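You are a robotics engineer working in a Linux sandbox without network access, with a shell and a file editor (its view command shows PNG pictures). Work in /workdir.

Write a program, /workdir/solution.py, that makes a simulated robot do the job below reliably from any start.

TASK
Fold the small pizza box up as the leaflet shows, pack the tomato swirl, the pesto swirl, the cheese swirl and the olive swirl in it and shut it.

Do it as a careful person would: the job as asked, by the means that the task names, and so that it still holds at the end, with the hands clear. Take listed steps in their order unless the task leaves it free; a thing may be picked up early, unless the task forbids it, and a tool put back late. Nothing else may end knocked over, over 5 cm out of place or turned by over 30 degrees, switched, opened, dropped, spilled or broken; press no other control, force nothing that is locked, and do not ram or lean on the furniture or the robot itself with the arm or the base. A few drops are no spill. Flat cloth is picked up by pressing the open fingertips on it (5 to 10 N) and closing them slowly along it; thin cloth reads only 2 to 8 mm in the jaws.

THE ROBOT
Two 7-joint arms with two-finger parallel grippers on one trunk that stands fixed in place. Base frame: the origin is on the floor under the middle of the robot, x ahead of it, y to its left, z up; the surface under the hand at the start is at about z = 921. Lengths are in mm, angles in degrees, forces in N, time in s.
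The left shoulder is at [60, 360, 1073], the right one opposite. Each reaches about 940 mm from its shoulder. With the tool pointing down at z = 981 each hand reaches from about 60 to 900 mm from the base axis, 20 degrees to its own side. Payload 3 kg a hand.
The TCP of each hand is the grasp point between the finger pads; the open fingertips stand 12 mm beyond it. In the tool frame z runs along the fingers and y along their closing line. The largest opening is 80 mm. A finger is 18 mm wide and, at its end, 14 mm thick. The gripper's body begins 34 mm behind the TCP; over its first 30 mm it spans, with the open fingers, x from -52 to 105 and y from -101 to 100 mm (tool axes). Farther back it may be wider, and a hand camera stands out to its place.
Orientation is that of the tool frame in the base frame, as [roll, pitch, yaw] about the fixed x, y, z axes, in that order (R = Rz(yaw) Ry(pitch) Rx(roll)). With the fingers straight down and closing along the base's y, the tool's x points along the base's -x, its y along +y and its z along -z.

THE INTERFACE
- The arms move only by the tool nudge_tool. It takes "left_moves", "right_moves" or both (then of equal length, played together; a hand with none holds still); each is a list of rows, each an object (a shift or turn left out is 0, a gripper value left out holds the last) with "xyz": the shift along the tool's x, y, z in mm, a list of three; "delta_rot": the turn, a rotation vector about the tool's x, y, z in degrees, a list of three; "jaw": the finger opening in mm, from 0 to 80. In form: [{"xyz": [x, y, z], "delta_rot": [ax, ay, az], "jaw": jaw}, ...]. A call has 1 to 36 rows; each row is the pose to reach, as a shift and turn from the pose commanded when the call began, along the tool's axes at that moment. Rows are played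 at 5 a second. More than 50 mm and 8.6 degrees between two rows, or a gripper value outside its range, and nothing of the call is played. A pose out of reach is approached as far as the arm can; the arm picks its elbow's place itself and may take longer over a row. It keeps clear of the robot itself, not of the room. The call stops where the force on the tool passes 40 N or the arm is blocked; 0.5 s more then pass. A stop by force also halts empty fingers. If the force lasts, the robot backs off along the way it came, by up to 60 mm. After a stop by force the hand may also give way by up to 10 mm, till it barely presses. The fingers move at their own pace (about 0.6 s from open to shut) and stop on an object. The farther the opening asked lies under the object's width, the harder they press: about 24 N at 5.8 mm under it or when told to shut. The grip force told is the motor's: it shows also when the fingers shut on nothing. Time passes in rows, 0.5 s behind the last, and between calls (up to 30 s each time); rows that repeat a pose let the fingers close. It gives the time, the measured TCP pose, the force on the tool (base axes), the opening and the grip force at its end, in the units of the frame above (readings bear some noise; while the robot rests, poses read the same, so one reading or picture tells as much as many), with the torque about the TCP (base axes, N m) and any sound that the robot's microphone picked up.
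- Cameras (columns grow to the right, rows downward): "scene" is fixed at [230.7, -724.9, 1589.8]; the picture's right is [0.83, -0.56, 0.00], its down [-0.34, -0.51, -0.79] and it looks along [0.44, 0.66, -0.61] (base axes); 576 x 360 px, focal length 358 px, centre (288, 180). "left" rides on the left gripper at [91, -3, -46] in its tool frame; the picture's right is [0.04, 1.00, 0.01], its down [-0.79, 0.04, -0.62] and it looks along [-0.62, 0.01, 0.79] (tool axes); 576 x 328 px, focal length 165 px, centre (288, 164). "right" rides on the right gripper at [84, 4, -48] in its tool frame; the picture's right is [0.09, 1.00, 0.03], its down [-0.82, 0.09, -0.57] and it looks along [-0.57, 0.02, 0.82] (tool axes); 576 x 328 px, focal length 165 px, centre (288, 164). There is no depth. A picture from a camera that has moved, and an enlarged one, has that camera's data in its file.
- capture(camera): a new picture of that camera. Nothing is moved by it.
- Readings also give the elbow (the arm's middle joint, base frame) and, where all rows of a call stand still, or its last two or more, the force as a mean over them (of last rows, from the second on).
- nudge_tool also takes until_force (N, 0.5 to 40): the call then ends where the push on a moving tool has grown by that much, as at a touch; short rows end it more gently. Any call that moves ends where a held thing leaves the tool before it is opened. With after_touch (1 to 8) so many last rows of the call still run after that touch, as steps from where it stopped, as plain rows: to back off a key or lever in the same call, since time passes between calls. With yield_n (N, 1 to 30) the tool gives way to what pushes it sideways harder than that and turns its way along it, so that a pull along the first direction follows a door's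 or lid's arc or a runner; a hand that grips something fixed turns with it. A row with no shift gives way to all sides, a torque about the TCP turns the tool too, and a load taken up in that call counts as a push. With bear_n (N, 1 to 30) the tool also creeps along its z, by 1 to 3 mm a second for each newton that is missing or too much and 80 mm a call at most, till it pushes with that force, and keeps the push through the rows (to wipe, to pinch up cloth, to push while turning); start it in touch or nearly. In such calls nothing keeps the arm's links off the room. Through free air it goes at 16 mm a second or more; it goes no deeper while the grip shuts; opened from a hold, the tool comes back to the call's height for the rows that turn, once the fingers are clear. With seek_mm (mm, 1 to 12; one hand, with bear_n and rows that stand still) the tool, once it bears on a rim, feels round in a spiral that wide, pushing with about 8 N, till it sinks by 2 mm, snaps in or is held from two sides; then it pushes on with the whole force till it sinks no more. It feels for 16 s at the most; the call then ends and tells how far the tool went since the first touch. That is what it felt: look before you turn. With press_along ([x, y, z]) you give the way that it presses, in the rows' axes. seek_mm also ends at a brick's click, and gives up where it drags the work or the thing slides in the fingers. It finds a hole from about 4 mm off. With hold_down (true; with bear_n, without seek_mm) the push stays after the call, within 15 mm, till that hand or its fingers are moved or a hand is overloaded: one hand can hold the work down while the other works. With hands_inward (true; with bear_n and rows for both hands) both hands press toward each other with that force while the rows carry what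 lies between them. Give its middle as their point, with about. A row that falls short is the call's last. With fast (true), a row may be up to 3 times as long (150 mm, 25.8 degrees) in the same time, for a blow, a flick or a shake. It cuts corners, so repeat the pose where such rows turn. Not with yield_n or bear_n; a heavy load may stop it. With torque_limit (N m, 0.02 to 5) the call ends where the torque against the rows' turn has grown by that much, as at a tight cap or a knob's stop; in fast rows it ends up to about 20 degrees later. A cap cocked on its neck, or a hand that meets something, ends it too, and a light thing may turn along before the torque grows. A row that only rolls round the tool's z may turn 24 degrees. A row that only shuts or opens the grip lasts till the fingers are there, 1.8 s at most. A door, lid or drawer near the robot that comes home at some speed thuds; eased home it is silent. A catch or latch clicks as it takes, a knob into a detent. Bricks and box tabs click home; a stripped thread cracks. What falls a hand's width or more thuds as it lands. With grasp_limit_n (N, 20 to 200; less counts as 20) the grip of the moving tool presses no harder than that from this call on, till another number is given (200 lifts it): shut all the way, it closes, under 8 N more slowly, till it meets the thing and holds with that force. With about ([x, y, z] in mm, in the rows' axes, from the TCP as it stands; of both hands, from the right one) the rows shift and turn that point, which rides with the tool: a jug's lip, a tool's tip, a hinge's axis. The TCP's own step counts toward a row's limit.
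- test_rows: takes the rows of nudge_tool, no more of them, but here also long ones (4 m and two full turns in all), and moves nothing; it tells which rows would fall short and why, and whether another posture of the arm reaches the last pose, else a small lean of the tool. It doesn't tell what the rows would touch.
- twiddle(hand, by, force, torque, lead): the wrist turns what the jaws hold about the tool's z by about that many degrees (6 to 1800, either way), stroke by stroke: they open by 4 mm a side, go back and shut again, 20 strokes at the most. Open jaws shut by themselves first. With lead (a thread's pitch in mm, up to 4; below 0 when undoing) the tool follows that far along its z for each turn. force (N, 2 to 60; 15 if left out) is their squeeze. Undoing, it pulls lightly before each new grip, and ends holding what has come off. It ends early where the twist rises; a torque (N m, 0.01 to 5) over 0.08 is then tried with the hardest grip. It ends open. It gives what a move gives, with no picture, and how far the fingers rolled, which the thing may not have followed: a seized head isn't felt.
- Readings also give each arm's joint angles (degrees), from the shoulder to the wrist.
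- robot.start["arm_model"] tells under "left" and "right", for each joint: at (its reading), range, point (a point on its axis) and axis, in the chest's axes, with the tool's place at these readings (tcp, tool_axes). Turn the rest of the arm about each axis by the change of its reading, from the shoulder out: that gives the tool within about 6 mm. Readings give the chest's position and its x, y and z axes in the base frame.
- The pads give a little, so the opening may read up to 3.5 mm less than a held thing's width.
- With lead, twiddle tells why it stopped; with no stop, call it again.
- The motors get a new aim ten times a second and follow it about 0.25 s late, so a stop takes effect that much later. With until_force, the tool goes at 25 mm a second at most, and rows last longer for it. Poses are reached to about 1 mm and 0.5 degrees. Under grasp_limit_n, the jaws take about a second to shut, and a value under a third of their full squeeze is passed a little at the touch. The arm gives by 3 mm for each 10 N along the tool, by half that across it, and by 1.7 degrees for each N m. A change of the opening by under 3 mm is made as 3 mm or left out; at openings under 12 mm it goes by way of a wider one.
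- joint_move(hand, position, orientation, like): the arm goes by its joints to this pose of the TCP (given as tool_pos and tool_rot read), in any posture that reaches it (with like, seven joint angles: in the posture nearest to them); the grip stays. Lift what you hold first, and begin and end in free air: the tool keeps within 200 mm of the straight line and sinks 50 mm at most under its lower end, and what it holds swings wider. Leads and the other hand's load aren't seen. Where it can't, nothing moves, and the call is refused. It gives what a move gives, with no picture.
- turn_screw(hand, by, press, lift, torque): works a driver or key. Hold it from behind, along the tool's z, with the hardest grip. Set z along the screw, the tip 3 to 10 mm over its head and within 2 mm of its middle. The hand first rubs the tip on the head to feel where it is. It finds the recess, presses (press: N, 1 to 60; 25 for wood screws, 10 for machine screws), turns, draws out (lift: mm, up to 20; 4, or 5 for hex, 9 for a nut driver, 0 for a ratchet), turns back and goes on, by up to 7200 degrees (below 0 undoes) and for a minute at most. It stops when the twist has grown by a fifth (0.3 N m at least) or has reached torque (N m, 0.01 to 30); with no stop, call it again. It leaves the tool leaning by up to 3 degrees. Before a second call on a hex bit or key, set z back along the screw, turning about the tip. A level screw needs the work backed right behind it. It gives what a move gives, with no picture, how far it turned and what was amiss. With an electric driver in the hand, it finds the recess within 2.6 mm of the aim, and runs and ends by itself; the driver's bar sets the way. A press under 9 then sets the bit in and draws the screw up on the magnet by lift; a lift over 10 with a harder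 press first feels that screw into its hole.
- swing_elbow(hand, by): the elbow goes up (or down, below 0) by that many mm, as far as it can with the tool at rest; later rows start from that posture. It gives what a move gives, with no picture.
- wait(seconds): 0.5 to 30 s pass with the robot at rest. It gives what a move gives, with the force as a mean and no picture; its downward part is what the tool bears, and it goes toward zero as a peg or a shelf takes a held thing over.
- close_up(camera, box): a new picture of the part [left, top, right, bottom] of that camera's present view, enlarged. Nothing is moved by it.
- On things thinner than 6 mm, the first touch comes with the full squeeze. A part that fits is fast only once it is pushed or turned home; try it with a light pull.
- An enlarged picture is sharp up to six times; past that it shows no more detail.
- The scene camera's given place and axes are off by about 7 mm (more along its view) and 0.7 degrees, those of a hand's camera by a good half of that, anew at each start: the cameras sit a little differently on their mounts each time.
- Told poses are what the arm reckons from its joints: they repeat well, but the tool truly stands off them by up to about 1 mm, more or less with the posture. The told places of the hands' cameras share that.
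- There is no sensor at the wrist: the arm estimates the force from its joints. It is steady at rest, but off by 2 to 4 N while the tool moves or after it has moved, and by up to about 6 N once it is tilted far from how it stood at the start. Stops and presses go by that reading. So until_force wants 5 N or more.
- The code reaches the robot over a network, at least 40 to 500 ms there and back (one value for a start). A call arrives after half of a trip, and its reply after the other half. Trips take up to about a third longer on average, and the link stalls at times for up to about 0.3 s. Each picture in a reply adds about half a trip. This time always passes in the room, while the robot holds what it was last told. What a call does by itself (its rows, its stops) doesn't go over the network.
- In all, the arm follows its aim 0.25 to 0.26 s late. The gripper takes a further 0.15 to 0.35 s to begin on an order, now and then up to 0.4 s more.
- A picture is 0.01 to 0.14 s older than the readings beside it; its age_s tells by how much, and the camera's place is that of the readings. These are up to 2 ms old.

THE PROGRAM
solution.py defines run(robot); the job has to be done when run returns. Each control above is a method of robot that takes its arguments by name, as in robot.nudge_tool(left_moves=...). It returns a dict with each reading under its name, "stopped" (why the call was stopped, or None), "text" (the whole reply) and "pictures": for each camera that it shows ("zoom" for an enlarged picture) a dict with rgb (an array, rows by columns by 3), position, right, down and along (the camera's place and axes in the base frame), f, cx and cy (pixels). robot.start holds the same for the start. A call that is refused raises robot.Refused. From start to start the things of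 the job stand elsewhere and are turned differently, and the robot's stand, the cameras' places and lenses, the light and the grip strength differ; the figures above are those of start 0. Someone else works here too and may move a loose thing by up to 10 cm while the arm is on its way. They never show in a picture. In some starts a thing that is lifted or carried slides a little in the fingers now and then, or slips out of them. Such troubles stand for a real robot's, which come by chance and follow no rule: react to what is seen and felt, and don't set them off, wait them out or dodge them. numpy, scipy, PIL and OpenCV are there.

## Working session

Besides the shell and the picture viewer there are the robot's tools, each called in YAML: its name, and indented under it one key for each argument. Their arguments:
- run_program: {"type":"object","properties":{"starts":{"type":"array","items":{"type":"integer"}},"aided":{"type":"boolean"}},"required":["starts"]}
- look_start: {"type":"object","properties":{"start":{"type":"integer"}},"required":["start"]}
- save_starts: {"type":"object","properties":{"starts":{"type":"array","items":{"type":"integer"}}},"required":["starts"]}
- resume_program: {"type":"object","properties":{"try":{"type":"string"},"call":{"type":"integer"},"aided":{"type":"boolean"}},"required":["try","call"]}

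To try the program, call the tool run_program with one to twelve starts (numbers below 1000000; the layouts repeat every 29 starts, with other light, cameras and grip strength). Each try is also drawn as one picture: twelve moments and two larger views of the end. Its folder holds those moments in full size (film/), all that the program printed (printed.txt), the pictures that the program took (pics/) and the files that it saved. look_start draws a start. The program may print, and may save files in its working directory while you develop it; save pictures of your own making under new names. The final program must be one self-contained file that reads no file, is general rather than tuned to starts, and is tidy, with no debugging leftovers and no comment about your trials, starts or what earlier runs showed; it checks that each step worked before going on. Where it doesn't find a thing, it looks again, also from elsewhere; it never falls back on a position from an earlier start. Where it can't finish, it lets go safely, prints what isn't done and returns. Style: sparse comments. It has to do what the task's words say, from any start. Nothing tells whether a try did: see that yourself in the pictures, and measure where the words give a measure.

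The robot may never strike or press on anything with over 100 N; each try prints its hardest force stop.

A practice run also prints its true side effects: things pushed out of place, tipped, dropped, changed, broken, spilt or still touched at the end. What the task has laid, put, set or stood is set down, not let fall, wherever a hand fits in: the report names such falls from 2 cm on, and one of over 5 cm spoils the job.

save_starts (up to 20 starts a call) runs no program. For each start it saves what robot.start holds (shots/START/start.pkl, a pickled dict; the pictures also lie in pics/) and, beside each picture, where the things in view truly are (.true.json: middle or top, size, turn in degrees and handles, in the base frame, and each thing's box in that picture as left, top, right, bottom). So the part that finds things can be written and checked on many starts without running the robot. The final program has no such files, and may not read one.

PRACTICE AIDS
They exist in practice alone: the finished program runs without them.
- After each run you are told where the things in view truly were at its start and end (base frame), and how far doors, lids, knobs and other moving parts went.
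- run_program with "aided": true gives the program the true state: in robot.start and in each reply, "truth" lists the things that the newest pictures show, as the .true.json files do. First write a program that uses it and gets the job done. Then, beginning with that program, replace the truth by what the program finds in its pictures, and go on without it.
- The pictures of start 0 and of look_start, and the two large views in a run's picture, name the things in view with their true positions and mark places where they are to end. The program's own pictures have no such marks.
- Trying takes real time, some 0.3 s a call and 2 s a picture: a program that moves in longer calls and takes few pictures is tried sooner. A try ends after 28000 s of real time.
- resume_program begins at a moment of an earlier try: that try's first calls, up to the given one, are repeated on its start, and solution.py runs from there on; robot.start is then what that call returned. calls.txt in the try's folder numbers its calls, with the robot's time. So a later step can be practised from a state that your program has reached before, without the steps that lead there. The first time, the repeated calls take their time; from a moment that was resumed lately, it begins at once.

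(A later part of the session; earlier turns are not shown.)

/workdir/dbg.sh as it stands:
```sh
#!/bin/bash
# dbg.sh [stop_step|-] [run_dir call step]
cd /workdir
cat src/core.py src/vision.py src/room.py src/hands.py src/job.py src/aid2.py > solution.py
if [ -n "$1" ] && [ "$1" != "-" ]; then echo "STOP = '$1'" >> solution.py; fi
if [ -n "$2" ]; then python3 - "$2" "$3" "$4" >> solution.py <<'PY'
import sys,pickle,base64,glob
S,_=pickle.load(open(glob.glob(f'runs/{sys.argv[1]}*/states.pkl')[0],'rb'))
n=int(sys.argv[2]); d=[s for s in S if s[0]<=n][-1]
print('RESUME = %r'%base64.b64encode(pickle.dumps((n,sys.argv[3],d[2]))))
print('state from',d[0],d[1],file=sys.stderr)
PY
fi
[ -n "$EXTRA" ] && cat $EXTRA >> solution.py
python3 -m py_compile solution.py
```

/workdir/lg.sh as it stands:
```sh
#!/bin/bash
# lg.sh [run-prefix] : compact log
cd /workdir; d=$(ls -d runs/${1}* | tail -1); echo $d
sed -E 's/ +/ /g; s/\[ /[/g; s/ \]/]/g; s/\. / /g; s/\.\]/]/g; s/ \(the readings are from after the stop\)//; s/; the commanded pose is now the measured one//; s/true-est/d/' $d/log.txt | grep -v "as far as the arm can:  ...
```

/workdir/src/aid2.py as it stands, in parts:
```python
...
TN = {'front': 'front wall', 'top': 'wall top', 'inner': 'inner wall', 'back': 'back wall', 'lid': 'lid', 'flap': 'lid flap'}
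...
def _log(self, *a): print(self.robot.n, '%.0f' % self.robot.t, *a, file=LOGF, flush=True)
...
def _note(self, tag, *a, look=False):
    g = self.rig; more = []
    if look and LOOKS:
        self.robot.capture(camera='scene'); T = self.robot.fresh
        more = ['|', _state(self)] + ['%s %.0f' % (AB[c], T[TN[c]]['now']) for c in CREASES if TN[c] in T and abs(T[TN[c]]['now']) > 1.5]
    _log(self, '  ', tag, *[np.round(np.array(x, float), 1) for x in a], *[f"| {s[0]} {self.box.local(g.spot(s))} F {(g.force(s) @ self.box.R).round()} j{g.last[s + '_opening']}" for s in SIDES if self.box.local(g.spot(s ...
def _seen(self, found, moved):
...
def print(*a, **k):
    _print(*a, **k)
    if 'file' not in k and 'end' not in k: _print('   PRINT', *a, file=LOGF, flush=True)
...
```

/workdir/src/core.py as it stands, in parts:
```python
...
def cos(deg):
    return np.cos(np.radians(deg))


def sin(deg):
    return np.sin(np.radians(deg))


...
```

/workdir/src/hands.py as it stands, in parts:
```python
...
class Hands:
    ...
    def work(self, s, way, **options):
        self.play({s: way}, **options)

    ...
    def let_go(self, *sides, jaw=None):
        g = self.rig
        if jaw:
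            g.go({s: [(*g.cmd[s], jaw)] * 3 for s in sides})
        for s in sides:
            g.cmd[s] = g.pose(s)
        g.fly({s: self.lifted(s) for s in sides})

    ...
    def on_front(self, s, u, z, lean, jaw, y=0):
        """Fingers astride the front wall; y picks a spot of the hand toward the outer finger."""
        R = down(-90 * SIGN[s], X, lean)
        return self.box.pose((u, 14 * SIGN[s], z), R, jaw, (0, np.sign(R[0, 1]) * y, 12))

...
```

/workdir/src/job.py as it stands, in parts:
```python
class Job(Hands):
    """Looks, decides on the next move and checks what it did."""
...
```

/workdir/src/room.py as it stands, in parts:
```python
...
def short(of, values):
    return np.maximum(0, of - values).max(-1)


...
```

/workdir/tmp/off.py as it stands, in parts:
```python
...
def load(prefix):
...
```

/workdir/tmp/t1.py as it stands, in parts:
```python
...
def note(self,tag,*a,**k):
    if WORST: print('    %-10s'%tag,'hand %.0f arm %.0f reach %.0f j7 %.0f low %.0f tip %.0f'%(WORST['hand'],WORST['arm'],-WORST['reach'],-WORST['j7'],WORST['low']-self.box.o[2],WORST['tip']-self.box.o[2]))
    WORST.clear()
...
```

```bash
cd /workdir && ./lg.sh | sed -E 's/ (lbe|rbe) [0-9]+//g'
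```

```text
runs/082_start2903
242 618 w 0.0 | l [-84.3 0.1 45.7] F [1 1 10] j58.8 | r [101.3 -15 47.7] F [-1 -0 0] j50.0 | d [1.5 0.2 0] -0.1 front 54 top 45 inner 72 ls 92 lfe 89 rs 92 rfe 89
244 621 w 5.0 | l [-84.3 0.1 45.6] F [-0 0 10] j59.2 | r [73 -14.8 48.8] F [3 -1 -1] j50.3 | d [1.3 0.1 0] 0.1 front 88 top 41 inner 65 ls 92 lfe 90 rs 92 rfe 90
246 624 w 10.0 | l [-84.3 0.1 45.7] F [-0 0 10] j59.2 | r [73.6 -15.1 47.5] F [1 0 0] j44.8 | d [0.8 -0.1 0] -0.1 tilt 1 front 87 top 42 inner 67 ls 92 lfe 90 rs 92 rfe 90
248 626 w 15.0 | l [-84.3 0.1 45.5] F [1 0 9] j58.8 | r [79.9 -14.8 44.1] F [-0 -1 0] j32.6 | d [0.4 -0.3 0] -0.2 front 87 top 48 inner 75 ls 92 lfe 90 rs 92 rfe 90
250 629 w 20.0 | l [-84.4 0.1 45.6] F [-0 1 10] j59.2 | r [79.3 -15.3 29.1] F [0 1 1] j30.3 | d [0.3 -0.2 0] -0.3 front 89 top 54 inner 89 ls 92 lfe 90 rs 92 rfe 90
252 631 w 25.0 | l [-84.4 0.2 45.7] F [0 1 10] j59.2 | r [78.8 -15.4 13.4] F [-4 1 -0] j33.3 | d [0.3 -0.2 0] -0.3 front 88 top 58 inner 93 ls 92 lfe 90 rs 92 rfe 90
253 631 down | l [-84.4 0.2 45.7] F [0 1 10] j59.2 | r [78.8 -15.4 13.4] F [-4 1 -0] j33.3 | d [0.3 -0.2 0] -0.3 front 88 top 58 inner 93 ls 92 lfe 90 rs 92 rfe 90
255 634 shut | l [-84.3 0.3 45.4] F [-0 0 8] j58.8 | r [86.5 -14.8 14.6] F [-6 1 -1] j9.2 | d [-1.9 0.2 0] -0.1 front 90 top 63 inner 117 ls 92 lfe 90 rs 92 rfe 90
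258 639 seat [12 0 0] | r [88.3 -14.9 13.1] F [-1 0 3] j9.2 | d [-0.3 0.2 0] -0.2 front 90 top 63 inner 117 ls 92 lfe 90 rs 92 rfe 90
260 641 seat [10 -8 0] | r [87.6 -15.1 12.7] F [-1 -1 5] j10.7 | d [-2.2 0.2 0] -0.3 front 90 top 64 inner 116 ls 92 lfe 90 rs 92 rfe 90
262 643 seat [10 -8 15] | r [87.3 -15.3 13] F [-1 0 -2] j13.7 | d [-0.8 -0.1 0] -0.3 front 90 top 62 inner 114 ls 89 lfe 90 rs 89 rfe 90
264 645 seat [5 -8 15] | r [87.8 -14.7 10.4] F [-3 -5 9] j14.1 | d [-0.7 -0 0] -0.1 front 90 top 67 inner 110 ls 88 lfe 90 rs 88 rfe 90
266 647 seat [2 -8 15] | r [87.9 -14.3 10.1] F [-3 -5 14] j14.1 | d [-0.8 0.1 0] -0.1 front 90 top 70 inner 108 ls 88 lfe 90 rs 88 rfe 90
268 648 seat [2 -11 15] | r [88.3 -14.2 10.1] F [-1 -2 15] j14.4 | d [-0.6 0.2 0] -0.1 front 90 top 69 inner 109 ls 88 lfe 91 rs 88 rfe 91
270 650 seat [2 -4 15] | r [88.7 -14 10.3] F [-1 -5 16] j15.2 | d [-0.3 0.2 0] -0.2 tilt 5 front 90 top 70 inner 107 back -2 ls 88 lfe 90 rs 88 rfe 90
272 652 seat [2 0 15] | r [89.6 -13.8 10.5] F [-0 -2 16] j15.2 | d [0.7 0.5 0] -0.2 tilt 9 front 90 top 70 inner 107 back -2 ls 88 lfe 90 rs 88 rfe 90
274 654 seat [-4 0 15] | r [89.6 -13.6 10.4] F [-3 -4 26] j14.8 | d [0.6 0.7 0] -0.4 tilt 9 front 90 top 70 inner 107 back -2 ls 88 lfe 90 rs 88 rfe 90
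278 660 end | d [5.3 2 0] 0.6 front 52 top 40 inner 69 ls 80 lfe 86 rs 81 rfe 84
```

```bash
cd /workdir
cat > tmp/x7.py <<'E'

def run(robot):
    self = Job(robot); s = 'right'
    def at(z, lean, jaw): return self.on_front(s, 88.2, z, lean, jaw)
    for w in ([(12,0,12.5)]*4, [(0,0,12.5)], *[[(0,-a,12.5)] for a in (3,6,8,10,12,14)], [(0,-14,18)]*4, [(13,-14,18), (13,0,18)], [(-4,0,18)]*3):
        self.work(s, [at(*x) for x in w], mm=2, deg=1.5, tries=2); self.note('seat', w[0], look=True)
    self.work(s, [at(14, 0, 18)] + [at(14, 0, jaw) for jaw in (24, 40, 64) for _ in range(2)])
    self.let_go(s, jaw=64); self.note('end', look=True)
E
EXTRA=tmp/x7.py ./dbg.sh - 079_start2903 258 fold_front
```

```text
state from 257 roll_front
```

resume_program:
  try: "082_start2903"
  call: 258
  aided: true

```text
start 2903: the program ran to its end; ended at 671 s after 26 calls; force stops 0; side effects: none; picture: runs/083_start2903/film.png
truly, at the start (base frame, mm): small pizza box middle [647.0, -19.0, 931.0], turned -160.0 degrees; tomato swirl middle [786.0, 349.0, 954.0], turned 4.0 degrees; small pizza box inside top [648.0, -20.0, 933.0], turned -160.0 degrees; pesto swirl middle [674.0, 263.0, 954.0], turned -36.0 degrees; cheese swirl middle [797.0, 252.0, 954.0], turned 139.0 degrees; olive swirl middle [666.0, 343.0, 954.0], turned 43.0 degrees; small pizza box right side middle [542.0, -58.0, 931.0], turned to 0.0 degrees (shut 90.0, open 0.0); small pizza box right back ear middle [583.0, -167.0, 931.0], turned to 0.0 degrees (shut 90.0, open 0.0); small pizza box right front ear middle [501.0, 52.0, 931.0], turned to -0.0 degrees (shut 90.0, open 0.0); small pizza box back wall middle [688.0, -129.0, 931.0], turned to -0.0 degrees (shut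 90.0, open 0.0); small pizza box inner wall middle [586.0, 145.0, 931.0], turned to -0.0 degrees (shut 90.0, open 0.0); small pizza box front wall middle [606.0, 91.0, 931.0], turned to -0.0 degrees (shut 90.0, open 0.0); small pizza box wall top middle [596.0, 118.0, 931.0], turned to -0.0 degrees (shut 90.0, open 0.0); small pizza box right lid wing middle [633.0, -272.0, 931.0], turned to 0.0 degrees (shut 90.0, open 0.0); small pizza box left side middle [752.0, 20.0, 931.0], turned to 0.0 degrees (shut 90.0, open 0.0); small pizza box lid middle [727.0, -234.0, 931.0], turned to 0.0 degrees (shut 90.0, open 0.0)
truly, at the end (base frame, mm): small pizza box middle [502.0, 33.0, 931.0], turned 62.0 degrees; tomato swirl middle [786.0, 349.0, 954.0], turned 4.0 degrees; small pizza box inside top [500.0, 34.0, 933.0], turned 62.0 degrees; pesto swirl middle [674.0, 263.0, 954.0], turned -36.0 degrees; cheese swirl middle [797.0, 252.0, 954.0], turned 139.0 degrees; olive swirl middle [666.0, 343.0, 954.0], turned 43.0 degrees; small pizza box inner wall middle [589.0, -13.0, 986.0], turned to 68.1 degrees (shut 90.0, open 0.0); small pizza box wall top middle [610.0, -24.0, 975.0], turned to 41.4 degrees (shut 90.0, open 0.0); small pizza box left front ear middle [553.0, -64.0, 961.0], turned to 84.1 degrees (shut 90.0, open 0.0); small pizza box front wall middle [597.0, -17.0, 952.0], turned to 51.9 degrees (shut 90.0, open 0.0); small pizza box right front ear middle [611.0, 45.0, 961.0], turned to 85.5 degrees (shut 90.0, open 0.0); small pizza box left side middle [459.0, -47.0, 957.0], turned to 80.7 degrees (shut 90.0, open 0.0); small pizza box right side middle [544.0, 113.0, 957.0], turned to 80.4 degrees (shut 90.0, open 0.0); small pizza box left back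 ear middle [398.0, 18.0, 961.0], turned to 97.0 degrees (shut 90.0, open 0.0); small pizza box right back ear middle [457.0, 129.0, 961.0], turned to 97.6 degrees (shut 90.0, open 0.0); small pizza box back wall middle [398.0, 89.0, 931.0], turned to 0.0 degrees (shut 90.0, open 0.0)
truly, parts that move: small pizza box right side turns from 90 (shut) to 0 (open) degrees: 0 at the start, 0 to 92 on the way, 80.4 at the end; small pizza box right back ear turns from 90 (shut) to 0 (open) degrees: 0 at the start, 0 to 103.8 on the way, 97.6 at the end; small pizza box right front ear turns from 90 (shut) to 0 (open) degrees: -0 at the start, -0 to 90.9 on the way, 85.5 at the end; small pizza box back wall turns from 90 (shut) to 0 (open) degrees: -0 at the start, -1.5 to 0.9 on the way, 0 at the end; small pizza box inner wall turns from 90 (shut) to 0 (open) degrees: -0 at the start, -0 to 117.1 on the way, 68.1 at the end; small pizza box front wall turns from 90 (shut) to 0 (open) degrees: -0 at the start, -0 to 90.6 on the way, 51.9 at the end; small pizza box wall top turns from 90 (shut) to 0 (open) degrees: -0 at the start, -0 to 76.6 on the way, 41.4 at the end; small pizza box right lid wing turns from 90 (shut) to 0 (open) degrees: 0 at the start, 0 to 0 on the way, 0 at the end
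```

```bash
cd /workdir && ./lg.sh | sed -E 's/ (lbe|rbe) [0-9]+//g'
```

```text
runs/083_start2903
260 641 seat [12 0 12.5] | r [88 -14.5 10.8] F [0 -1 1] j12.9 | d [1.5 0.5 0] -0.1 front 90 top 63 inner 112 ls 88 lfe 90 rs 88 rfe 90
262 644 seat [0 0 12.5] | r [88.2 -13.8 10.2] F [-2 -5 21] j12.9 | d [1.4 0.6 0] -0.1 front 90 top 70 inner 106 ls 88 lfe 90 rs 88 rfe 90
264 646 seat [0 -3 12.5] | r [88.6 -13.7 10.3] F [-1 -5 20] j13.7 | d [1.3 0.8 0] 0.1 front 91 top 69 inner 107 ls 88 lfe 91 rs 88 rfe 91
266 647 seat [0 -6 12.5] | r [88.9 -13.5 10.2] F [1 -3 20] j13.7 | d [1.3 0.8 0] 0.1 front 90 top 69 inner 107 ls 88 lfe 91 rs 88 rfe 91
268 649 seat [0 -8 12.5] | r [89.2 -13.5 10.2] F [3 -2 21] j14.4 | d [1.3 0.8 0] 0.1 front 90 top 69 inner 107 ls 88 lfe 91 rs 88 rfe 91
270 650 seat [0 -10 12.5] | r [90 -13.2 10.2] F [4 -2 21] j14.8 | d [1.3 0.8 0] 0.1 front 90 top 69 inner 107 ls 88 lfe 91 rs 88 rfe 91
272 652 seat [0 -12 12.5] | r [90.3 -13.1 10.1] F [3 -2 21] j15.5 | d [1.3 0.8 0] 0.1 front 90 top 69 inner 108 ls 88 lfe 91 rs 88 rfe 91
274 654 seat [0 -14 12.5] | r [90.7 -13.1 9.9] F [6 -0 20] j16.3 | d [1.2 1 0] -0.1 front 90 top 69 inner 108 ls 88 lfe 91 rs 88 rfe 91
276 657 seat [0 -14 18] | r [91.1 -12.7 10.2] F [-2 1 -1] j18.5 | d [2.4 0.9 0] -0.1 front 90 top 66 inner 108 ls 88 lfe 90 rs 88 rfe 90
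278 661 seat [13 -14 18] | r [87.7 -14.2 11.1] F [-1 1 -1] j18.9 | d [3 -0.1 0] -0.1 front 89 top 62 inner 106 ls 88 lfe 90 rs 88 rfe 90
280 665 seat [-4 0 18] | r [88.4 -13.6 9.7] F [-5 -6 26] j18.9 | d [3.8 0.5 0] -0.1 tilt 1 front 89 top 77 inner 93 ls 88 lfe 90 rs 88 rfe 90
284 670 end | d [6.4 1.5 0] 1.0 front 52 top 41 inner 68 ls 80 lfe 86 rs 81 rfe 84
```

```bash
cd /workdir && cat > tmp/x7.py <<'E'

def run(robot):
    self = Job(robot); s = 'right'; g = self.rig
    def at(z, lean, jaw): return self.on_front(s, 88.2, z, lean, jaw)
    W = []
    for j in (10.5, 10, 9, 9.5): W += [[(13,0,15)]*4 + [(13,0,j)]*6]
    for w in (*W, [(5,0,9.5)], [(0,0,9.5)], [(-5,0,9.5)], [(13,0,9.5)], [(13,0,15)]*4, [(-4,0,15)]*3):
        self.work(s, [at(*x) for x in w], mm=2, deg=1.5, tries=2); self.note('seat', w[-1], g.last['right_gripper_force'], look=True)
E
EXTRA=tmp/x7.py ./dbg.sh - 079_start2903 258 fold_front
```

```text
state from 257 roll_front
```

resume_program:
  try: "082_start2903"
  call: 258
  aided: true

```text
start 2903: the program ran to its end; ended at 671 s after 20 calls; force stops 0; side effects: bake box front is still touched; bake box inner is still touched; bake box roll is still touched; picture: runs/084_start2903/film.png
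truly, at the start (base frame, mm): small pizza box middle [647.0, -19.0, 931.0], turned -160.0 degrees; tomato swirl middle [786.0, 349.0, 954.0], turned 4.0 degrees; small pizza box inside top [648.0, -20.0, 933.0], turned -160.0 degrees; pesto swirl middle [674.0, 263.0, 954.0], turned -36.0 degrees; cheese swirl middle [797.0, 252.0, 954.0], turned 139.0 degrees; olive swirl middle [666.0, 343.0, 954.0], turned 43.0 degrees; small pizza box right side middle [542.0, -58.0, 931.0], turned to 0.0 degrees (shut 90.0, open 0.0); small pizza box right back ear middle [583.0, -167.0, 931.0], turned to 0.0 degrees (shut 90.0, open 0.0); small pizza box right front ear middle [501.0, 52.0, 931.0], turned to -0.0 degrees (shut 90.0, open 0.0); small pizza box back wall middle [688.0, -129.0, 931.0], turned to -0.0 degrees (shut 90.0, open 0.0); small pizza box inner wall middle [586.0, 145.0, 931.0], turned to -0.0 degrees (shut 90.0, open 0.0); small pizza box front wall middle [606.0, 91.0, 931.0], turned to -0.0 degrees (shut 90.0, open 0.0); small pizza box wall top middle [596.0, 118.0, 931.0], turned to -0.0 degrees (shut 90.0, open 0.0); small pizza box right lid wing middle [633.0, -272.0, 931.0], turned to 0.0 degrees (shut 90.0, open 0.0); small pizza box left side middle [752.0, 20.0, 931.0], turned to 0.0 degrees (shut 90.0, open 0.0); small pizza box lid middle [727.0, -234.0, 931.0], turned to 0.0 degrees (shut 90.0, open 0.0)
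truly, at the end (base frame, mm): small pizza box middle [497.0, 34.0, 932.0], turned 61.0 degrees; tomato swirl middle [786.0, 349.0, 954.0], turned 4.0 degrees; small pizza box inside top [496.0, 35.0, 933.0], turned 61.0 degrees; pesto swirl middle [674.0, 263.0, 954.0], turned -36.0 degrees; cheese swirl middle [797.0, 252.0, 954.0], turned 139.0 degrees; olive swirl middle [666.0, 343.0, 954.0], turned 43.0 degrees; small pizza box front wall middle [578.0, -10.0, 957.0], turned to 89.4 degrees (shut 90.0, open 0.0); small pizza box inner wall middle [570.0, -6.0, 960.0], turned to 102.6 degrees (shut 90.0, open 0.0); small pizza box wall top middle [575.0, -9.0, 984.0], turned to 71.2 degrees (shut 90.0, open 0.0); small pizza box left front ear middle [547.0, -59.0, 958.0], turned to 89.6 degrees (shut 90.0, open 0.0); small pizza box left side middle [455.0, -42.0, 957.0], turned to 88.2 degrees (shut 90.0, open 0.0); small pizza box right side middle [540.0, 111.0, 957.0], turned to 88.2 degrees (shut 90.0, open 0.0); small pizza box left back ear middle [395.0, 24.0, 958.0], turned to 97.0 degrees (shut 90.0, open 0.0); small pizza box right back ear middle [452.0, 127.0, 958.0], turned to 97.5 degrees (shut 90.0, open 0.0); small pizza box back wall middle [395.0, 91.0, 932.0], turned to -0.4 degrees (shut 90.0, open 0.0); small pizza box right lid wing middle [343.0, 236.0, 932.0], turned to 1.2 degrees (shut 90.0, open 0.0)
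truly, parts that move: small pizza box right side turns from 90 (shut) to 0 (open) degrees: 0 at the start, 0 to 91.7 on the way, 88.2 at the end; small pizza box right back ear turns from 90 (shut) to 0 (open) degrees: 0 at the start, 0 to 98 on the way, 97.5 at the end; small pizza box right front ear turns from 90 (shut) to 0 (open) degrees: -0 at the start, -0 to -0 on the way, -0 at the end; small pizza box back wall turns from 90 (shut) to 0 (open) degrees: -0 at the start, -0.5 to 0.1 on the way, -0.4 at the end; small pizza box inner wall turns from 90 (shut) to 0 (open) degrees: -0 at the start, -0 to 116.7 on the way, 102.6 at the end; small pizza box front wall turns from 90 (shut) to 0 (open) degrees: -0 at the start, -0 to 90.3 on the way, 89.4 at the end; small pizza box wall top turns from 90 (shut) to 0 (open) degrees: -0 at the start, -0 to 71.2 on the way, 71.2 at the end; small pizza box right lid wing turns from 90 (shut) to 0 (open) degrees: 0 at the start, 0 to 1.3 on the way, 1.2 at the end
```

```bash
cd /workdir && ./lg.sh | sed -E 's/ (lbe|rbe) [0-9]+//g'
```

```text
runs/084_start2903
260 643 seat [13 0 10.5] 1.7 | r [87.5 -14.4 11] F [-1 -1 -1] j10.4 | d [-0.7 0.4 0] -0.1 front 90 top 63 inner 115 ls 88 rs 88 rfe 90
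262 647 seat [13 0 10] 1.6 | r [87.3 -14.4 11.1] F [-0 -1 -1] j10.0 | d [-0.7 0.4 0] -0.1 front 90 top 63 inner 116 ls 88 rs 88 rfe 90
264 651 seat [13 0 9] 3.8 | r [88.4 -14 11.4] F [-1 -0 -1] j9.2 | d [-0 0.7 0] -0.1 front 90 top 63 inner 116 ls 88 rs 88 rfe 90
266 654 seat [13 0 9.5] 2.1 | r [87.9 -14.3 11.5] F [-1 0 -1] j10.4 | d [0.1 0.6 0] -0.1 front 90 top 63 inner 115 ls 88 rs 88 rfe 90
268 656 seat [5 0 9.5] 2.0 | r [88.1 -13.5 10.5] F [-2 -1 11] j10.4 | d [0.3 0.7 0] -0.1 front 90 top 68 inner 110 ls 88 rs 88 rfe 90
270 658 seat [0 0 9.5] 1.9 | r [88.2 -13.5 10.3] F [-3 -4 21] j10.7 | d [0.3 0.7 0] -0.1 front 90 top 70 inner 109 ls 88 rs 88 rfe 90
272 660 seat [-5 0 9.5] 2.2 | r [88.2 -13.3 10.3] F [-5 -8 30] j10.4 | d [0.3 0.7 0] -0.1 front 90 top 70 inner 109 ls 88 rs 88 rfe 90
274 663 seat [13 0 9.5] 1.8 | r [87.5 -14.6 10.9] F [-2 0 -1] j10.4 | d [-0.6 0.2 0] -0.1 front 90 top 69 inner 109 ls 88 rs 88 rfe 90
276 666 seat [13 0 15] 2.3 | r [87.7 -14.5 11.1] F [-1 0 -1] j14.8 | d [1.8 -0.1 0] 0.1 front 90 top 63 inner 110 ls 88 rs 88 rfe 90
278 670 seat [-4 0 15] 1.3 | r [88.3 -13.4 10.1] F [-5 -7 28] j14.4 | d [1.6 0.3 0] -0.1 front 89 top 71 inner 103 ls 88 rs 88 rfe 90
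```

```bash
cd /workdir && cat > tmp/o2.py <<'E'
import pickle,glob,numpy as np
c=lambda a:np.cos(np.radians(a)); s=lambda a:np.sin(np.radians(a))
for d in sorted(glob.glob('runs/06[5-8]*')+glob.glob('runs/079*')):
    try: S,sh=pickle.load(open(d+'/states.pkl','rb'))
    except Exception: continue
    out=[]
    for n,cam,r,T in sh:
        if all(k in T for k in ('front wall','wall top','inner wall')):
            f,t,i=[T[k]['now'] for k in ('front wall','wall top','inner wall')]
            if f>80 and t+i>170 and len(out)<7: out.append('%d(%.1f %.1f %.1f)u%.2f z%.1f j%.1f'%(n,f,t,i,91.5+51*c(f)+7.1*c(f+t)+51.4*c(f+t+i),1.6+51*s(f)+7.1*s(f+t)+51.4*s(f+t+i),r['right_opening']))
    print(d,*out,sep='\n  ')
print({k:T[k] for k in T if k in('inner wall',)})
E
python3 tmp/o2.py; grep -h "top 7[0-9]\|heard" runs/066*/log.txt runs/067*/log.txt | sed -E 's/ +/ /g; s/ (lbe|rbe|lfe|rfe) [0-9]+//g' | cut -c1-200 | head -24
```

```text
runs/065_start1
runs/066_start1
runs/067_start1
runs/068_start1
  235(90.0 70.5 109.6)u84.90 z3.6 j9.2
  238(89.5 80.5 98.6)u83.70 z2.4 j14.6
  240(89.4 91.2 88.0)u83.68 z1.1 j14.6
  245(89.4 91.2 88.0)u83.68 z1.1 j79.6
  246(89.4 91.2 88.0)u83.68 z1.1 j79.6
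runs/079_start2903
  222(90.0 69.1 110.9)u84.87 z3.7 j9.2
  225(89.4 67.7 104.8)u78.25 z4.5 j15.5
  227(89.5 68.1 106.1)u79.74 z4.2 j14.1
  229(89.5 68.8 105.5)u79.80 z4.1 j14.1
  231(89.5 68.5 105.3)u79.37 z4.2 j14.4
runs/079_start2912
  285(89.9 71.2 108.9)u84.87 z3.5 j9.1
  288(89.6 79.2 99.8)u83.64 z2.6 j15.6
  290(89.5 90.4 88.8)u83.68 z1.2 j15.6
  295(89.4 90.4 88.8)u83.68 z1.2 j79.4
  296(89.4 90.4 88.8)u83.68 z1.2 j79.4
  346(89.4 90.4 88.8)u83.68 z1.2 j2.9
  438(89.4 90.3 88.9)u83.68 z1.2 j80.0
runs/079_start2920
  195(89.8 69.9 108.3)u83.23 z3.7 j14.9
  197(89.5 80.7 98.4)u83.69 z2.4 j15.4
  199(89.5 90.6 88.6)u83.68 z1.2 j15.4
  204(89.4 90.7 88.5)u83.68 z1.2 j79.4
  205(89.4 90.7 88.5)u83.68 z1.2 j79.4
  242(89.4 90.6 88.5)u83.59 z1.2 j3.0
  323(89.4 90.6 88.6)u83.68 z1.2 j79.7
runs/079_start2926
  200(90.0 69.2 110.8)u84.86 z3.7 j9.1
  203(89.4 68.0 104.3)u78.06 z4.5 j15.6
  205(89.5 68.0 105.3)u78.94 z4.3 j14.8
  207(89.5 67.4 105.9)u78.97 z4.4 j14.8
  209(89.6 66.9 106.5)u79.08 z4.4 j14.4
{'inner wall': {'name': 'small pizza box inner wall', 'centre': [564.0, -64.0, 975.0], 'handles': [[551.0, -57.0, 982.0]], 'moves': 'turns', 'axis': [-0.49, -0.87, 0.0], 'pivot': [585.0, -76.0, 966.0], 'now': 64.6, 'shut_open': [90.0, 0.0]}}
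235 551 shut 3.5 | l [-83.6 -0.1 46.5] F [0. 0. 8.] j58.4 | r [ 88. -13.8 16.9] F [0. 1. 6.] j10.4 | true-est [-0.2 -1.1 -0.2] 0.1 front 90 top 70 inner 109 ls 92 rs 92
237 552 palm 20.0 0.0 3.0 | l [-83.7 -0.2 46.5] F [-0. 0. 8.] j58.4 | r [ 88.2 -14.8 20. ] F [1. 1. 2.] j10.4 | true-est [ 0.4 -1.6 -0.2] -0.0 tilt 1 front 90 top 70 inner 109 ls 92 rs 92
239 554 palm 12.0 0.0 3.9 | l [-83.7 -0.3 46.4] F [0. 0. 8.] j58.2 | r [ 88.4 -14.2 14.5] F [ 2. -0. 7.] j10.4 | true-est [ 0.4 -1.6 -0.2] -0.0 front 90 top 70 inner 109 ls 92 rs 92
241 555 palm 8.0 0.0 4.4 | l [-83.7 -0.2 46.3] F [0. 0. 8.] j58.2 | r [ 88.6 -14.1 11. ] F [ 3. -0. 7.] j10.6 | true-est [ 0.4 -1.6 -0.2] -0.0 front 90 top 70 inner 109 ls 92 rs 92
243 556 palm 5.0 0.0 3.3 | l [-83.8 -0.3 46.4] F [0. 0. 8.] j58.2 | r [ 88.7 -13.9 9.4] F [ 2. -2. 9.] j10.6 | true-est [ 0.9 -1.5 -0.2] 0.1 front 90 top 70 inner 109 ls 92 rs 92
245 558 palm 2.0 0.0 4.2 | l [-83.8 -0.3 46.4] F [0. 0. 7.] j58.2 | r [ 88.7 -13.6 9.3] F [ 1. -4. 16.] j10.6 | true-est [ 0.9 -1.5 -0.2] 0.1 front 90 top 70 inner 109 ls 92 rs 92
235 551 shut 13.8 | l [-83.7 -0.1 46.8] F [ 0. 1. 10.] j59.2 | r [ 88.5 -14. 17. ] F [1. 1. 5.] j10.0 | true-est [ 0.2 -1.3 -0.2] 0.2 front 90 top 70 inner 109 ls 92 rs 92
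239 554 palm 4.0 0.0 27.1 | l [-84. -0.2 46.9] F [ 1. -0. 10.] j59.6 | r [ 88.1 -13.8 9.6] F [ 2. 1. 15.] j9.2 | true-est [-0.6 -1.1 -0.2] 0.4 front 90 top 70 inner 110 ls 92 rs 92
241 556 palm 1.0 0.0 7.7 | l [-84.1 -0.2 46.9] F [ 1. -0. 9.] j59.4 | r [ 88.1 -13.6 9.5] F [ 0. -2. 23.] j9.2 | true-est [-0.6 -1.1 -0.2] 0.4 front 90 top 70 inner 110 ls 92 rs 92
244 562 more 12.0 0.0 0.0 7.0 | r [ 88.3 -14.6 11.7] F [2. 1. 0.] j9.2 | true-est [-0.3 -2.3 0.8] 0.1 tilt 1 front 90 top 70 inner 110 ls 92 rs 92
246 563 more 12.0 0.0 0.0 38.8 | r [ 88.5 -14.6 12. ] F [ 2. -1. 2.] j9.0 | true-est [-0.3 -2.3 0.8] 0.1 front 90 top 70 inner 110 ls 92 rs 92
248 565 more 11.0 -7.0 0.0 38.9 | r [ 89.1 -13.7 12.5] F [4. 1. 6.] j10.0 | true-est [-0.2 -1.3 -0.2] 0.2 tilt 1 front 90 top 73 inner 107 ls 92 rs 92
250 566 more 11.0 -7.0 0.0 0.1 | r [ 88.2 -14.3 11.2] F [0. 1. 0.] j14.0 | true-est [-0.8 -1.5 -0.2] 0.1 front 90 top 74 inner 105 ls 91 rs 91
252 568 more 11.0 0.0 0.0 0.0 | r [ 88.1 -14.4 11.4] F [2. 3. 3.] j14.0 | true-est [-0.8 -1.5 -0.2] 0.1 front 90 top 74 inner 105 ls 91 rs 91
253 ! None heard: click, click
```

```bash
cd /workdir && python3 - <<'E'
p='src/aid2.py'; s=open(p).read()
s=s.replace("""    _log(self, '  ', tag,""","""        if tag in ('seat', 'shut', 'home') and all(TN[c] in T for c in ('front', 'top', 'inner')):
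            f, t, i = [T[TN[c]]['now'] for c in ('front', 'top', 'inner')]
            more = more[:5] + ['tab %.2f %.2f' % (91.5 + 51 * cos(f) + 7.1 * cos(f + t) + 51.4 * cos(f + t + i), 1.6 + 51 * sin(f) + 7.1 * sin(f + t) + 51.4 * sin(f + t + i))]
    _log(self, '  ', tag,""")
open(p,'w').write(s)
E
cat > tmp/x7.py <<'E'

def run(robot):
    self = Job(robot); s = 'right'; g = self.rig
    def at(z, lean, jaw): return self.on_front(s, 88.2, z, lean, jaw)
    for w in ([(13,0,15)]*4, [(2,0,15)], [(2,0,9)]*8, [(-4,0,9)], [(-4,0,9)]*8, [(2,0,0)]*8, [(2,-7,0)]*2, [(10,-7,15)]*4, [(12,0,15),(-4,0,15)]):
        self.work(s, [at(*x) for x in w], mm=2, deg=1.5, tries=2); self.note('seat', w[-1], g.last['right_gripper_force'], look=True)
E
EXTRA=tmp/x7.py ./dbg.sh - 079_start2903 258 fold_front
```

```text
state from 257 roll_front
```

resume_program:
  try: "082_start2903"
  call: 258
  aided: true

```text
start 2903: the program ran to its end; ended at 665 s after 18 calls; force stops 0; side effects: bake box roll is still touched; picture: runs/085_start2903/film.png
truly, at the start (base frame, mm): small pizza box middle [647.0, -19.0, 931.0], turned -160.0 degrees; tomato swirl middle [786.0, 349.0, 954.0], turned 4.0 degrees; small pizza box inside top [648.0, -20.0, 933.0], turned -160.0 degrees; pesto swirl middle [674.0, 263.0, 954.0], turned -36.0 degrees; cheese swirl middle [797.0, 252.0, 954.0], turned 139.0 degrees; olive swirl middle [666.0, 343.0, 954.0], turned 43.0 degrees; small pizza box right side middle [542.0, -58.0, 931.0], turned to 0.0 degrees (shut 90.0, open 0.0); small pizza box right back ear middle [583.0, -167.0, 931.0], turned to 0.0 degrees (shut 90.0, open 0.0); small pizza box right front ear middle [501.0, 52.0, 931.0], turned to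 -0.0 degrees (shut 90.0, open 0.0); small pizza box back wall middle [688.0, -129.0, 931.0], turned to -0.0 degrees (shut 90.0, open 0.0); small pizza box inner wall middle [586.0, 145.0, 931.0], turned to -0.0 degrees (shut 90.0, open 0.0); small pizza box front wall middle [606.0, 91.0, 931.0], turned to -0.0 degrees (shut 90.0, open 0.0); small pizza box wall top middle [596.0, 118.0, 931.0], turned to -0.0 degrees (shut 90.0, open 0.0); small pizza box right lid wing middle [633.0, -272.0, 931.0], turned to 0.0 degrees (shut 90.0, open 0.0); small pizza box left side middle [752.0, 20.0, 931.0], turned to 0.0 degrees (shut 90.0, open 0.0); small pizza box lid middle [727.0, -234.0, 931.0], turned to 0.0 degrees (shut 90.0, open 0.0)
truly, at the end (base frame, mm): small pizza box middle [497.0, 35.0, 932.0], turned 61.0 degrees; tomato swirl middle [786.0, 349.0, 954.0], turned 4.0 degrees; small pizza box inside top [496.0, 36.0, 933.0], turned 61.0 degrees; pesto swirl middle [674.0, 263.0, 954.0], turned -36.0 degrees; cheese swirl middle [797.0, 252.0, 954.0], turned 139.0 degrees; olive swirl middle [666.0, 343.0, 954.0], turned 43.0 degrees; small pizza box inner wall middle [571.0, -6.0, 958.0], turned to 94.4 degrees (shut 90.0, open 0.0); small pizza box front wall middle [578.0, -9.0, 957.0], turned to 89.5 degrees (shut 90.0, open 0.0); small pizza box wall top middle [575.0, -8.0, 983.0], turned to 84.8 degrees (shut 90.0, open 0.0); small pizza box left front ear middle [547.0, -58.0, 957.0], turned to 89.6 degrees (shut 90.0, open 0.0); small pizza box left side middle [455.0, -41.0, 957.0], turned to 88.9 degrees (shut 90.0, open 0.0); small pizza box right side middle [540.0, 111.0, 957.0], turned to 88.9 degrees (shut 90.0, open 0.0); small pizza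 box left back ear middle [395.0, 25.0, 958.0], turned to 97.2 degrees (shut 90.0, open 0.0); small pizza box right back ear middle [452.0, 128.0, 958.0], turned to 97.7 degrees (shut 90.0, open 0.0); small pizza box back wall middle [395.0, 92.0, 932.0], turned to -0.2 degrees (shut 90.0, open 0.0); small pizza box right lid wing middle [343.0, 237.0, 932.0], turned to 1.2 degrees (shut 90.0, open 0.0)
truly, parts that move: small pizza box right side turns from 90 (shut) to 0 (open) degrees: 0 at the start, 0 to 91.7 on the way, 88.9 at the end; small pizza box right back ear turns from 90 (shut) to 0 (open) degrees: 0 at the start, 0 to 98 on the way, 97.7 at the end; small pizza box right front ear turns from 90 (shut) to 0 (open) degrees: -0 at the start, -0 to -0 on the way, -0 at the end; small pizza box back wall turns from 90 (shut) to 0 (open) degrees: -0 at the start, -1.4 to 0.2 on the way, -0.2 at the end; small pizza box inner wall turns from 90 (shut) to 0 (open) degrees: -0 at the start, -0 to 116.7 on the way, 94.4 at the end; small pizza box front wall turns from 90 (shut) to 0 (open) degrees: -0 at the start, -0 to 90.5 on the way, 89.5 at the end; small pizza box wall top turns from 90 (shut) to 0 (open) degrees: -0 at the start, -0 to 84.8 on the way, 84.8 at the end; small pizza box right lid wing turns from 90 (shut) to 0 (open) degrees: 0 at the start, 0 to 1.3 on the way, 1.2 at the end
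```

```bash
cd /workdir && ./lg.sh | sed -E 's/ (lbe|rbe) [0-9]+//g'
```

```text
runs/085_start2903
260 641 seat [13 0 15] 1.5 | r [87.5 -14.4 11] F [-1 -0 -1] j15.9 | d [2 0.5 0] 0.1 front 90 top 61 inner 110 tab 77.61 5.28
262 644 seat [2 0 15] 1.2 | r [88.3 -13.8 10.1] F [-2 -4 17] j15.5 | d [2.5 0.8 0] -0.1 tilt 1 front 89 top 72 inner 101 tab 78.33 3.96
264 647 seat [2 0 9] 11.5 | r [88.9 -13.5 10.2] F [-2 -3 17] j14.4 | d [2.4 0.9 0] -0.1 tilt 1 front 89 top 71 inner 102 tab 79.07 3.94
266 649 seat [-4 0 9] 12.9 | r [89 -13.2 10.1] F [-3 -7 27] j14.1 | d [2.4 0.9 0] -0.1 front 89 top 71 inner 103 tab 79.53 3.91
268 652 seat [-4 0 9] 12.1 | r [89.1 -12.8 10.1] F [-2 -4 28] j13.7 | d [2.4 0.9 0] -0.1 front 90 top 71 inner 104 tab 79.80 3.88
270 655 seat [2 0 0] 22.8 | r [89.4 -12.6 10.2] F [-0 -3 16] j12.9 | d [2.4 0.9 0] -0.1 front 90 top 70 inner 105 tab 80.72 3.87
272 658 seat [2 -7 0] 22.9 | r [90.7 -12.7 10.1] F [4 -0 17] j10.4 | d [1.1 1.2 0] -0.1 front 90 top 72 inner 108 tab 84.90 3.31
274 661 seat [10 -7 15] 0.0 | r [88.5 -14 9.9] F [1 -1 4] j15.5 | d [1.1 1.2 0] -0.1 front 90 top 73 inner 106 tab 83.71 3.24
275 ! None heard: click, click
276 664 seat [-4 0 15] 0.1 | r [88 -13.2 9] F [-5 -6 27] j15.5 | d [1.1 1.2 0] -0.1 front 90 top 84 inner 95 tab 83.64 2.03
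```

```bash
cd /workdir && cat > tmp/x7.py <<'E'

def run(robot):
    self = Job(robot); s = 'right'; g = self.rig
    def at(z, lean, jaw): return self.on_front(s, 88.2, z, lean, jaw)
    for w in ([(13,0,15)]*4+[(13,0,8)]*7, [(6,0,8)], [(2,0,8)], [(2,-7,8)], [(-4,-7,8)]*3, [(10,-7,15)]*4, [(12,0,15),(-4,0,15)], [(-4,0,15)]*12,  [(-7,0,15)]*12, [(14,0,15)]):
        self.work(s, [at(*x) for x in w], mm=2, deg=1.5, tries=2); self.note('seat', w[-1], g.last['right_gripper_force'], look=True)
E
EXTRA=tmp/x7.py ./dbg.sh - 079_start2903 258 fold_front
```

```text
state from 257 roll_front
```

resume_program:
  try: "082_start2903"
  call: 258
  aided: true

```text
start 2903: the program ran to its end; ended at 670 s after 20 calls; force stops 0; side effects: none; picture: runs/086_start2903/film.png
truly, at the start (base frame, mm): small pizza box middle [647.0, -19.0, 931.0], turned -160.0 degrees; tomato swirl middle [786.0, 349.0, 954.0], turned 4.0 degrees; small pizza box inside top [648.0, -20.0, 933.0], turned -160.0 degrees; pesto swirl middle [674.0, 263.0, 954.0], turned -36.0 degrees; cheese swirl middle [797.0, 252.0, 954.0], turned 139.0 degrees; olive swirl middle [666.0, 343.0, 954.0], turned 43.0 degrees; small pizza box right side middle [542.0, -58.0, 931.0], turned to 0.0 degrees (shut 90.0, open 0.0); small pizza box right back ear middle [583.0, -167.0, 931.0], turned to 0.0 degrees (shut 90.0, open 0.0); small pizza box right front ear middle [501.0, 52.0, 931.0], turned to -0.0 degrees (shut 90.0, open 0.0); small pizza box back wall middle [688.0, -129.0, 931.0], turned to -0.0 degrees (shut 90.0, open 0.0); small pizza box inner wall middle [586.0, 145.0, 931.0], turned to -0.0 degrees (shut 90.0, open 0.0); small pizza box front wall middle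 [606.0, 91.0, 931.0], turned to -0.0 degrees (shut 90.0, open 0.0); small pizza box wall top middle [596.0, 118.0, 931.0], turned to -0.0 degrees (shut 90.0, open 0.0); small pizza box right lid wing middle [633.0, -272.0, 931.0], turned to 0.0 degrees (shut 90.0, open 0.0); small pizza box left side middle [752.0, 20.0, 931.0], turned to 0.0 degrees (shut 90.0, open 0.0); small pizza box lid middle [727.0, -234.0, 931.0], turned to 0.0 degrees (shut 90.0, open 0.0)
truly, at the end (base frame, mm): small pizza box middle [496.0, 36.0, 931.0], turned 61.0 degrees; tomato swirl middle [786.0, 349.0, 954.0], turned 4.0 degrees; small pizza box inside top [495.0, 37.0, 933.0], turned 61.0 degrees; pesto swirl middle [674.0, 263.0, 954.0], turned -36.0 degrees; cheese swirl middle [797.0, 252.0, 954.0], turned 139.0 degrees; olive swirl middle [666.0, 343.0, 954.0], turned 43.0 degrees; small pizza box inner wall middle [570.0, -5.0, 957.0], turned to 89.3 degrees (shut 90.0, open 0.0); small pizza box front wall middle [577.0, -9.0, 957.0], turned to 89.4 degrees (shut 90.0, open 0.0); small pizza box wall top middle [574.0, -7.0, 982.0], turned to 89.9 degrees (shut 90.0, open 0.0); small pizza box left front ear middle [546.0, -57.0, 957.0], turned to 89.6 degrees (shut 90.0, open 0.0); small pizza box left side middle [454.0, -40.0, 957.0], turned to 89.2 degrees (shut 90.0, open 0.0); small pizza box right side middle [539.0, 112.0, 957.0], turned to 89.2 degrees (shut 90.0, open 0.0); small pizza box left back ear middle [394.0, 26.0, 957.0], turned to 97.2 degrees (shut 90.0, open 0.0); small pizza box right back ear middle [451.0, 128.0, 957.0], turned to 97.8 degrees (shut 90.0, open 0.0); small pizza box back wall middle [394.0, 93.0, 931.0], turned to 0.1 degrees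 (shut 90.0, open 0.0); small pizza box right lid wing middle [343.0, 238.0, 932.0], turned to 1.2 degrees (shut 90.0, open 0.0)
truly, parts that move: small pizza box right side turns from 90 (shut) to 0 (open) degrees: 0 at the start, 0 to 91.7 on the way, 89.2 at the end; small pizza box right back ear turns from 90 (shut) to 0 (open) degrees: 0 at the start, 0 to 98 on the way, 97.8 at the end; small pizza box right front ear turns from 90 (shut) to 0 (open) degrees: -0 at the start, -0 to -0 on the way, -0 at the end; small pizza box back wall turns from 90 (shut) to 0 (open) degrees: -0 at the start, -0.3 to 0.1 on the way, 0.1 at the end; small pizza box inner wall turns from 90 (shut) to 0 (open) degrees: -0 at the start, -0 to 116.7 on the way, 89.3 at the end; small pizza box front wall turns from 90 (shut) to 0 (open) degrees: -0 at the start, -0 to 90.5 on the way, 89.4 at the end; small pizza box wall top turns from 90 (shut) to 0 (open) degrees: -0 at the start, -0 to 90.6 on the way, 89.9 at the end; small pizza box right lid wing turns from 90 (shut) to 0 (open) degrees: 0 at the start, 0 to 1.3 on the way, 1.2 at the end
```

```bash
cd /workdir && ./lg.sh | sed -E 's/ (lbe|rbe) [0-9]+//g'
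```

```text
runs/086_start2903
260 643 seat [13 0 8] 8.3 | r [87.5 -14.4 11] F [-1 -0 -1] j9.2 | d [-0.7 0.4 0] -0.1 front 90 top 64 inner 116 tab 84.85 4.30
262 645 seat [6 0 8] 8.0 | r [87.5 -14.2 10.6] F [-3 -5 12] j9.2 | d [-0.8 0.5 0] -0.1 front 90 top 64 inner 115 tab 84.90 4.23
264 647 seat [2 0 8] 8.1 | r [87.7 -13.7 10.6] F [-4 -5 17] j9.2 | d [-0.9 0.7 0] 0.1 front 90 top 67 inner 113 tab 84.88 3.97
266 649 seat [2 -7 8] 12.1 | r [88.9 -13.5 9.6] F [-1 -3 18] j10.7 | d [-0.9 0.7 0] 0.1 front 90 top 76 inner 105 tab 84.88 2.90
268 652 seat [-4 -7 8] 12.0 | r [88.9 -13.4 9.3] F [-2 -6 27] j10.7 | d [-0.9 0.7 0] 0.1 front 90 top 80 inner 101 tab 84.86 2.40
270 655 seat [10 -7 15] 0.1 | r [87.7 -14.1 9.1] F [0 1 2] j14.8 | d [-0.9 0.7 0] 0.1 front 90 top 80 inner 99 tab 83.62 2.50
272 659 seat [-4 0 15] 0.1 | r [88.2 -13.6 8.7] F [-3 -7 27] j14.8 | d [-0 1.2 0] 0.1 front 90 top 86 inner 93 tab 83.70 1.72
274 662 seat [-4 0 15] 0.0 | r [88.3 -13 8] F [-3 -5 25] j14.8 | d [0.1 1.7 0] 0.1 front 90 top 90 inner 90 tab 84.67 1.24
276 666 seat [-7 0 15] 0.1 | r [88.6 -12.4 8] F [-3 -7 31] j14.8 | d [0.6 2.2 0] -0.1 front 90 top 91 inner 90 tab 84.49 1.19
278 670 seat [14 0 15] 0.1 | r [87.9 -14.9 12] F [-1 1 -1] j14.8 | d [0.1 1.5 0] 0.0 front 89 top 90 inner 89 tab 83.68 1.30
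```

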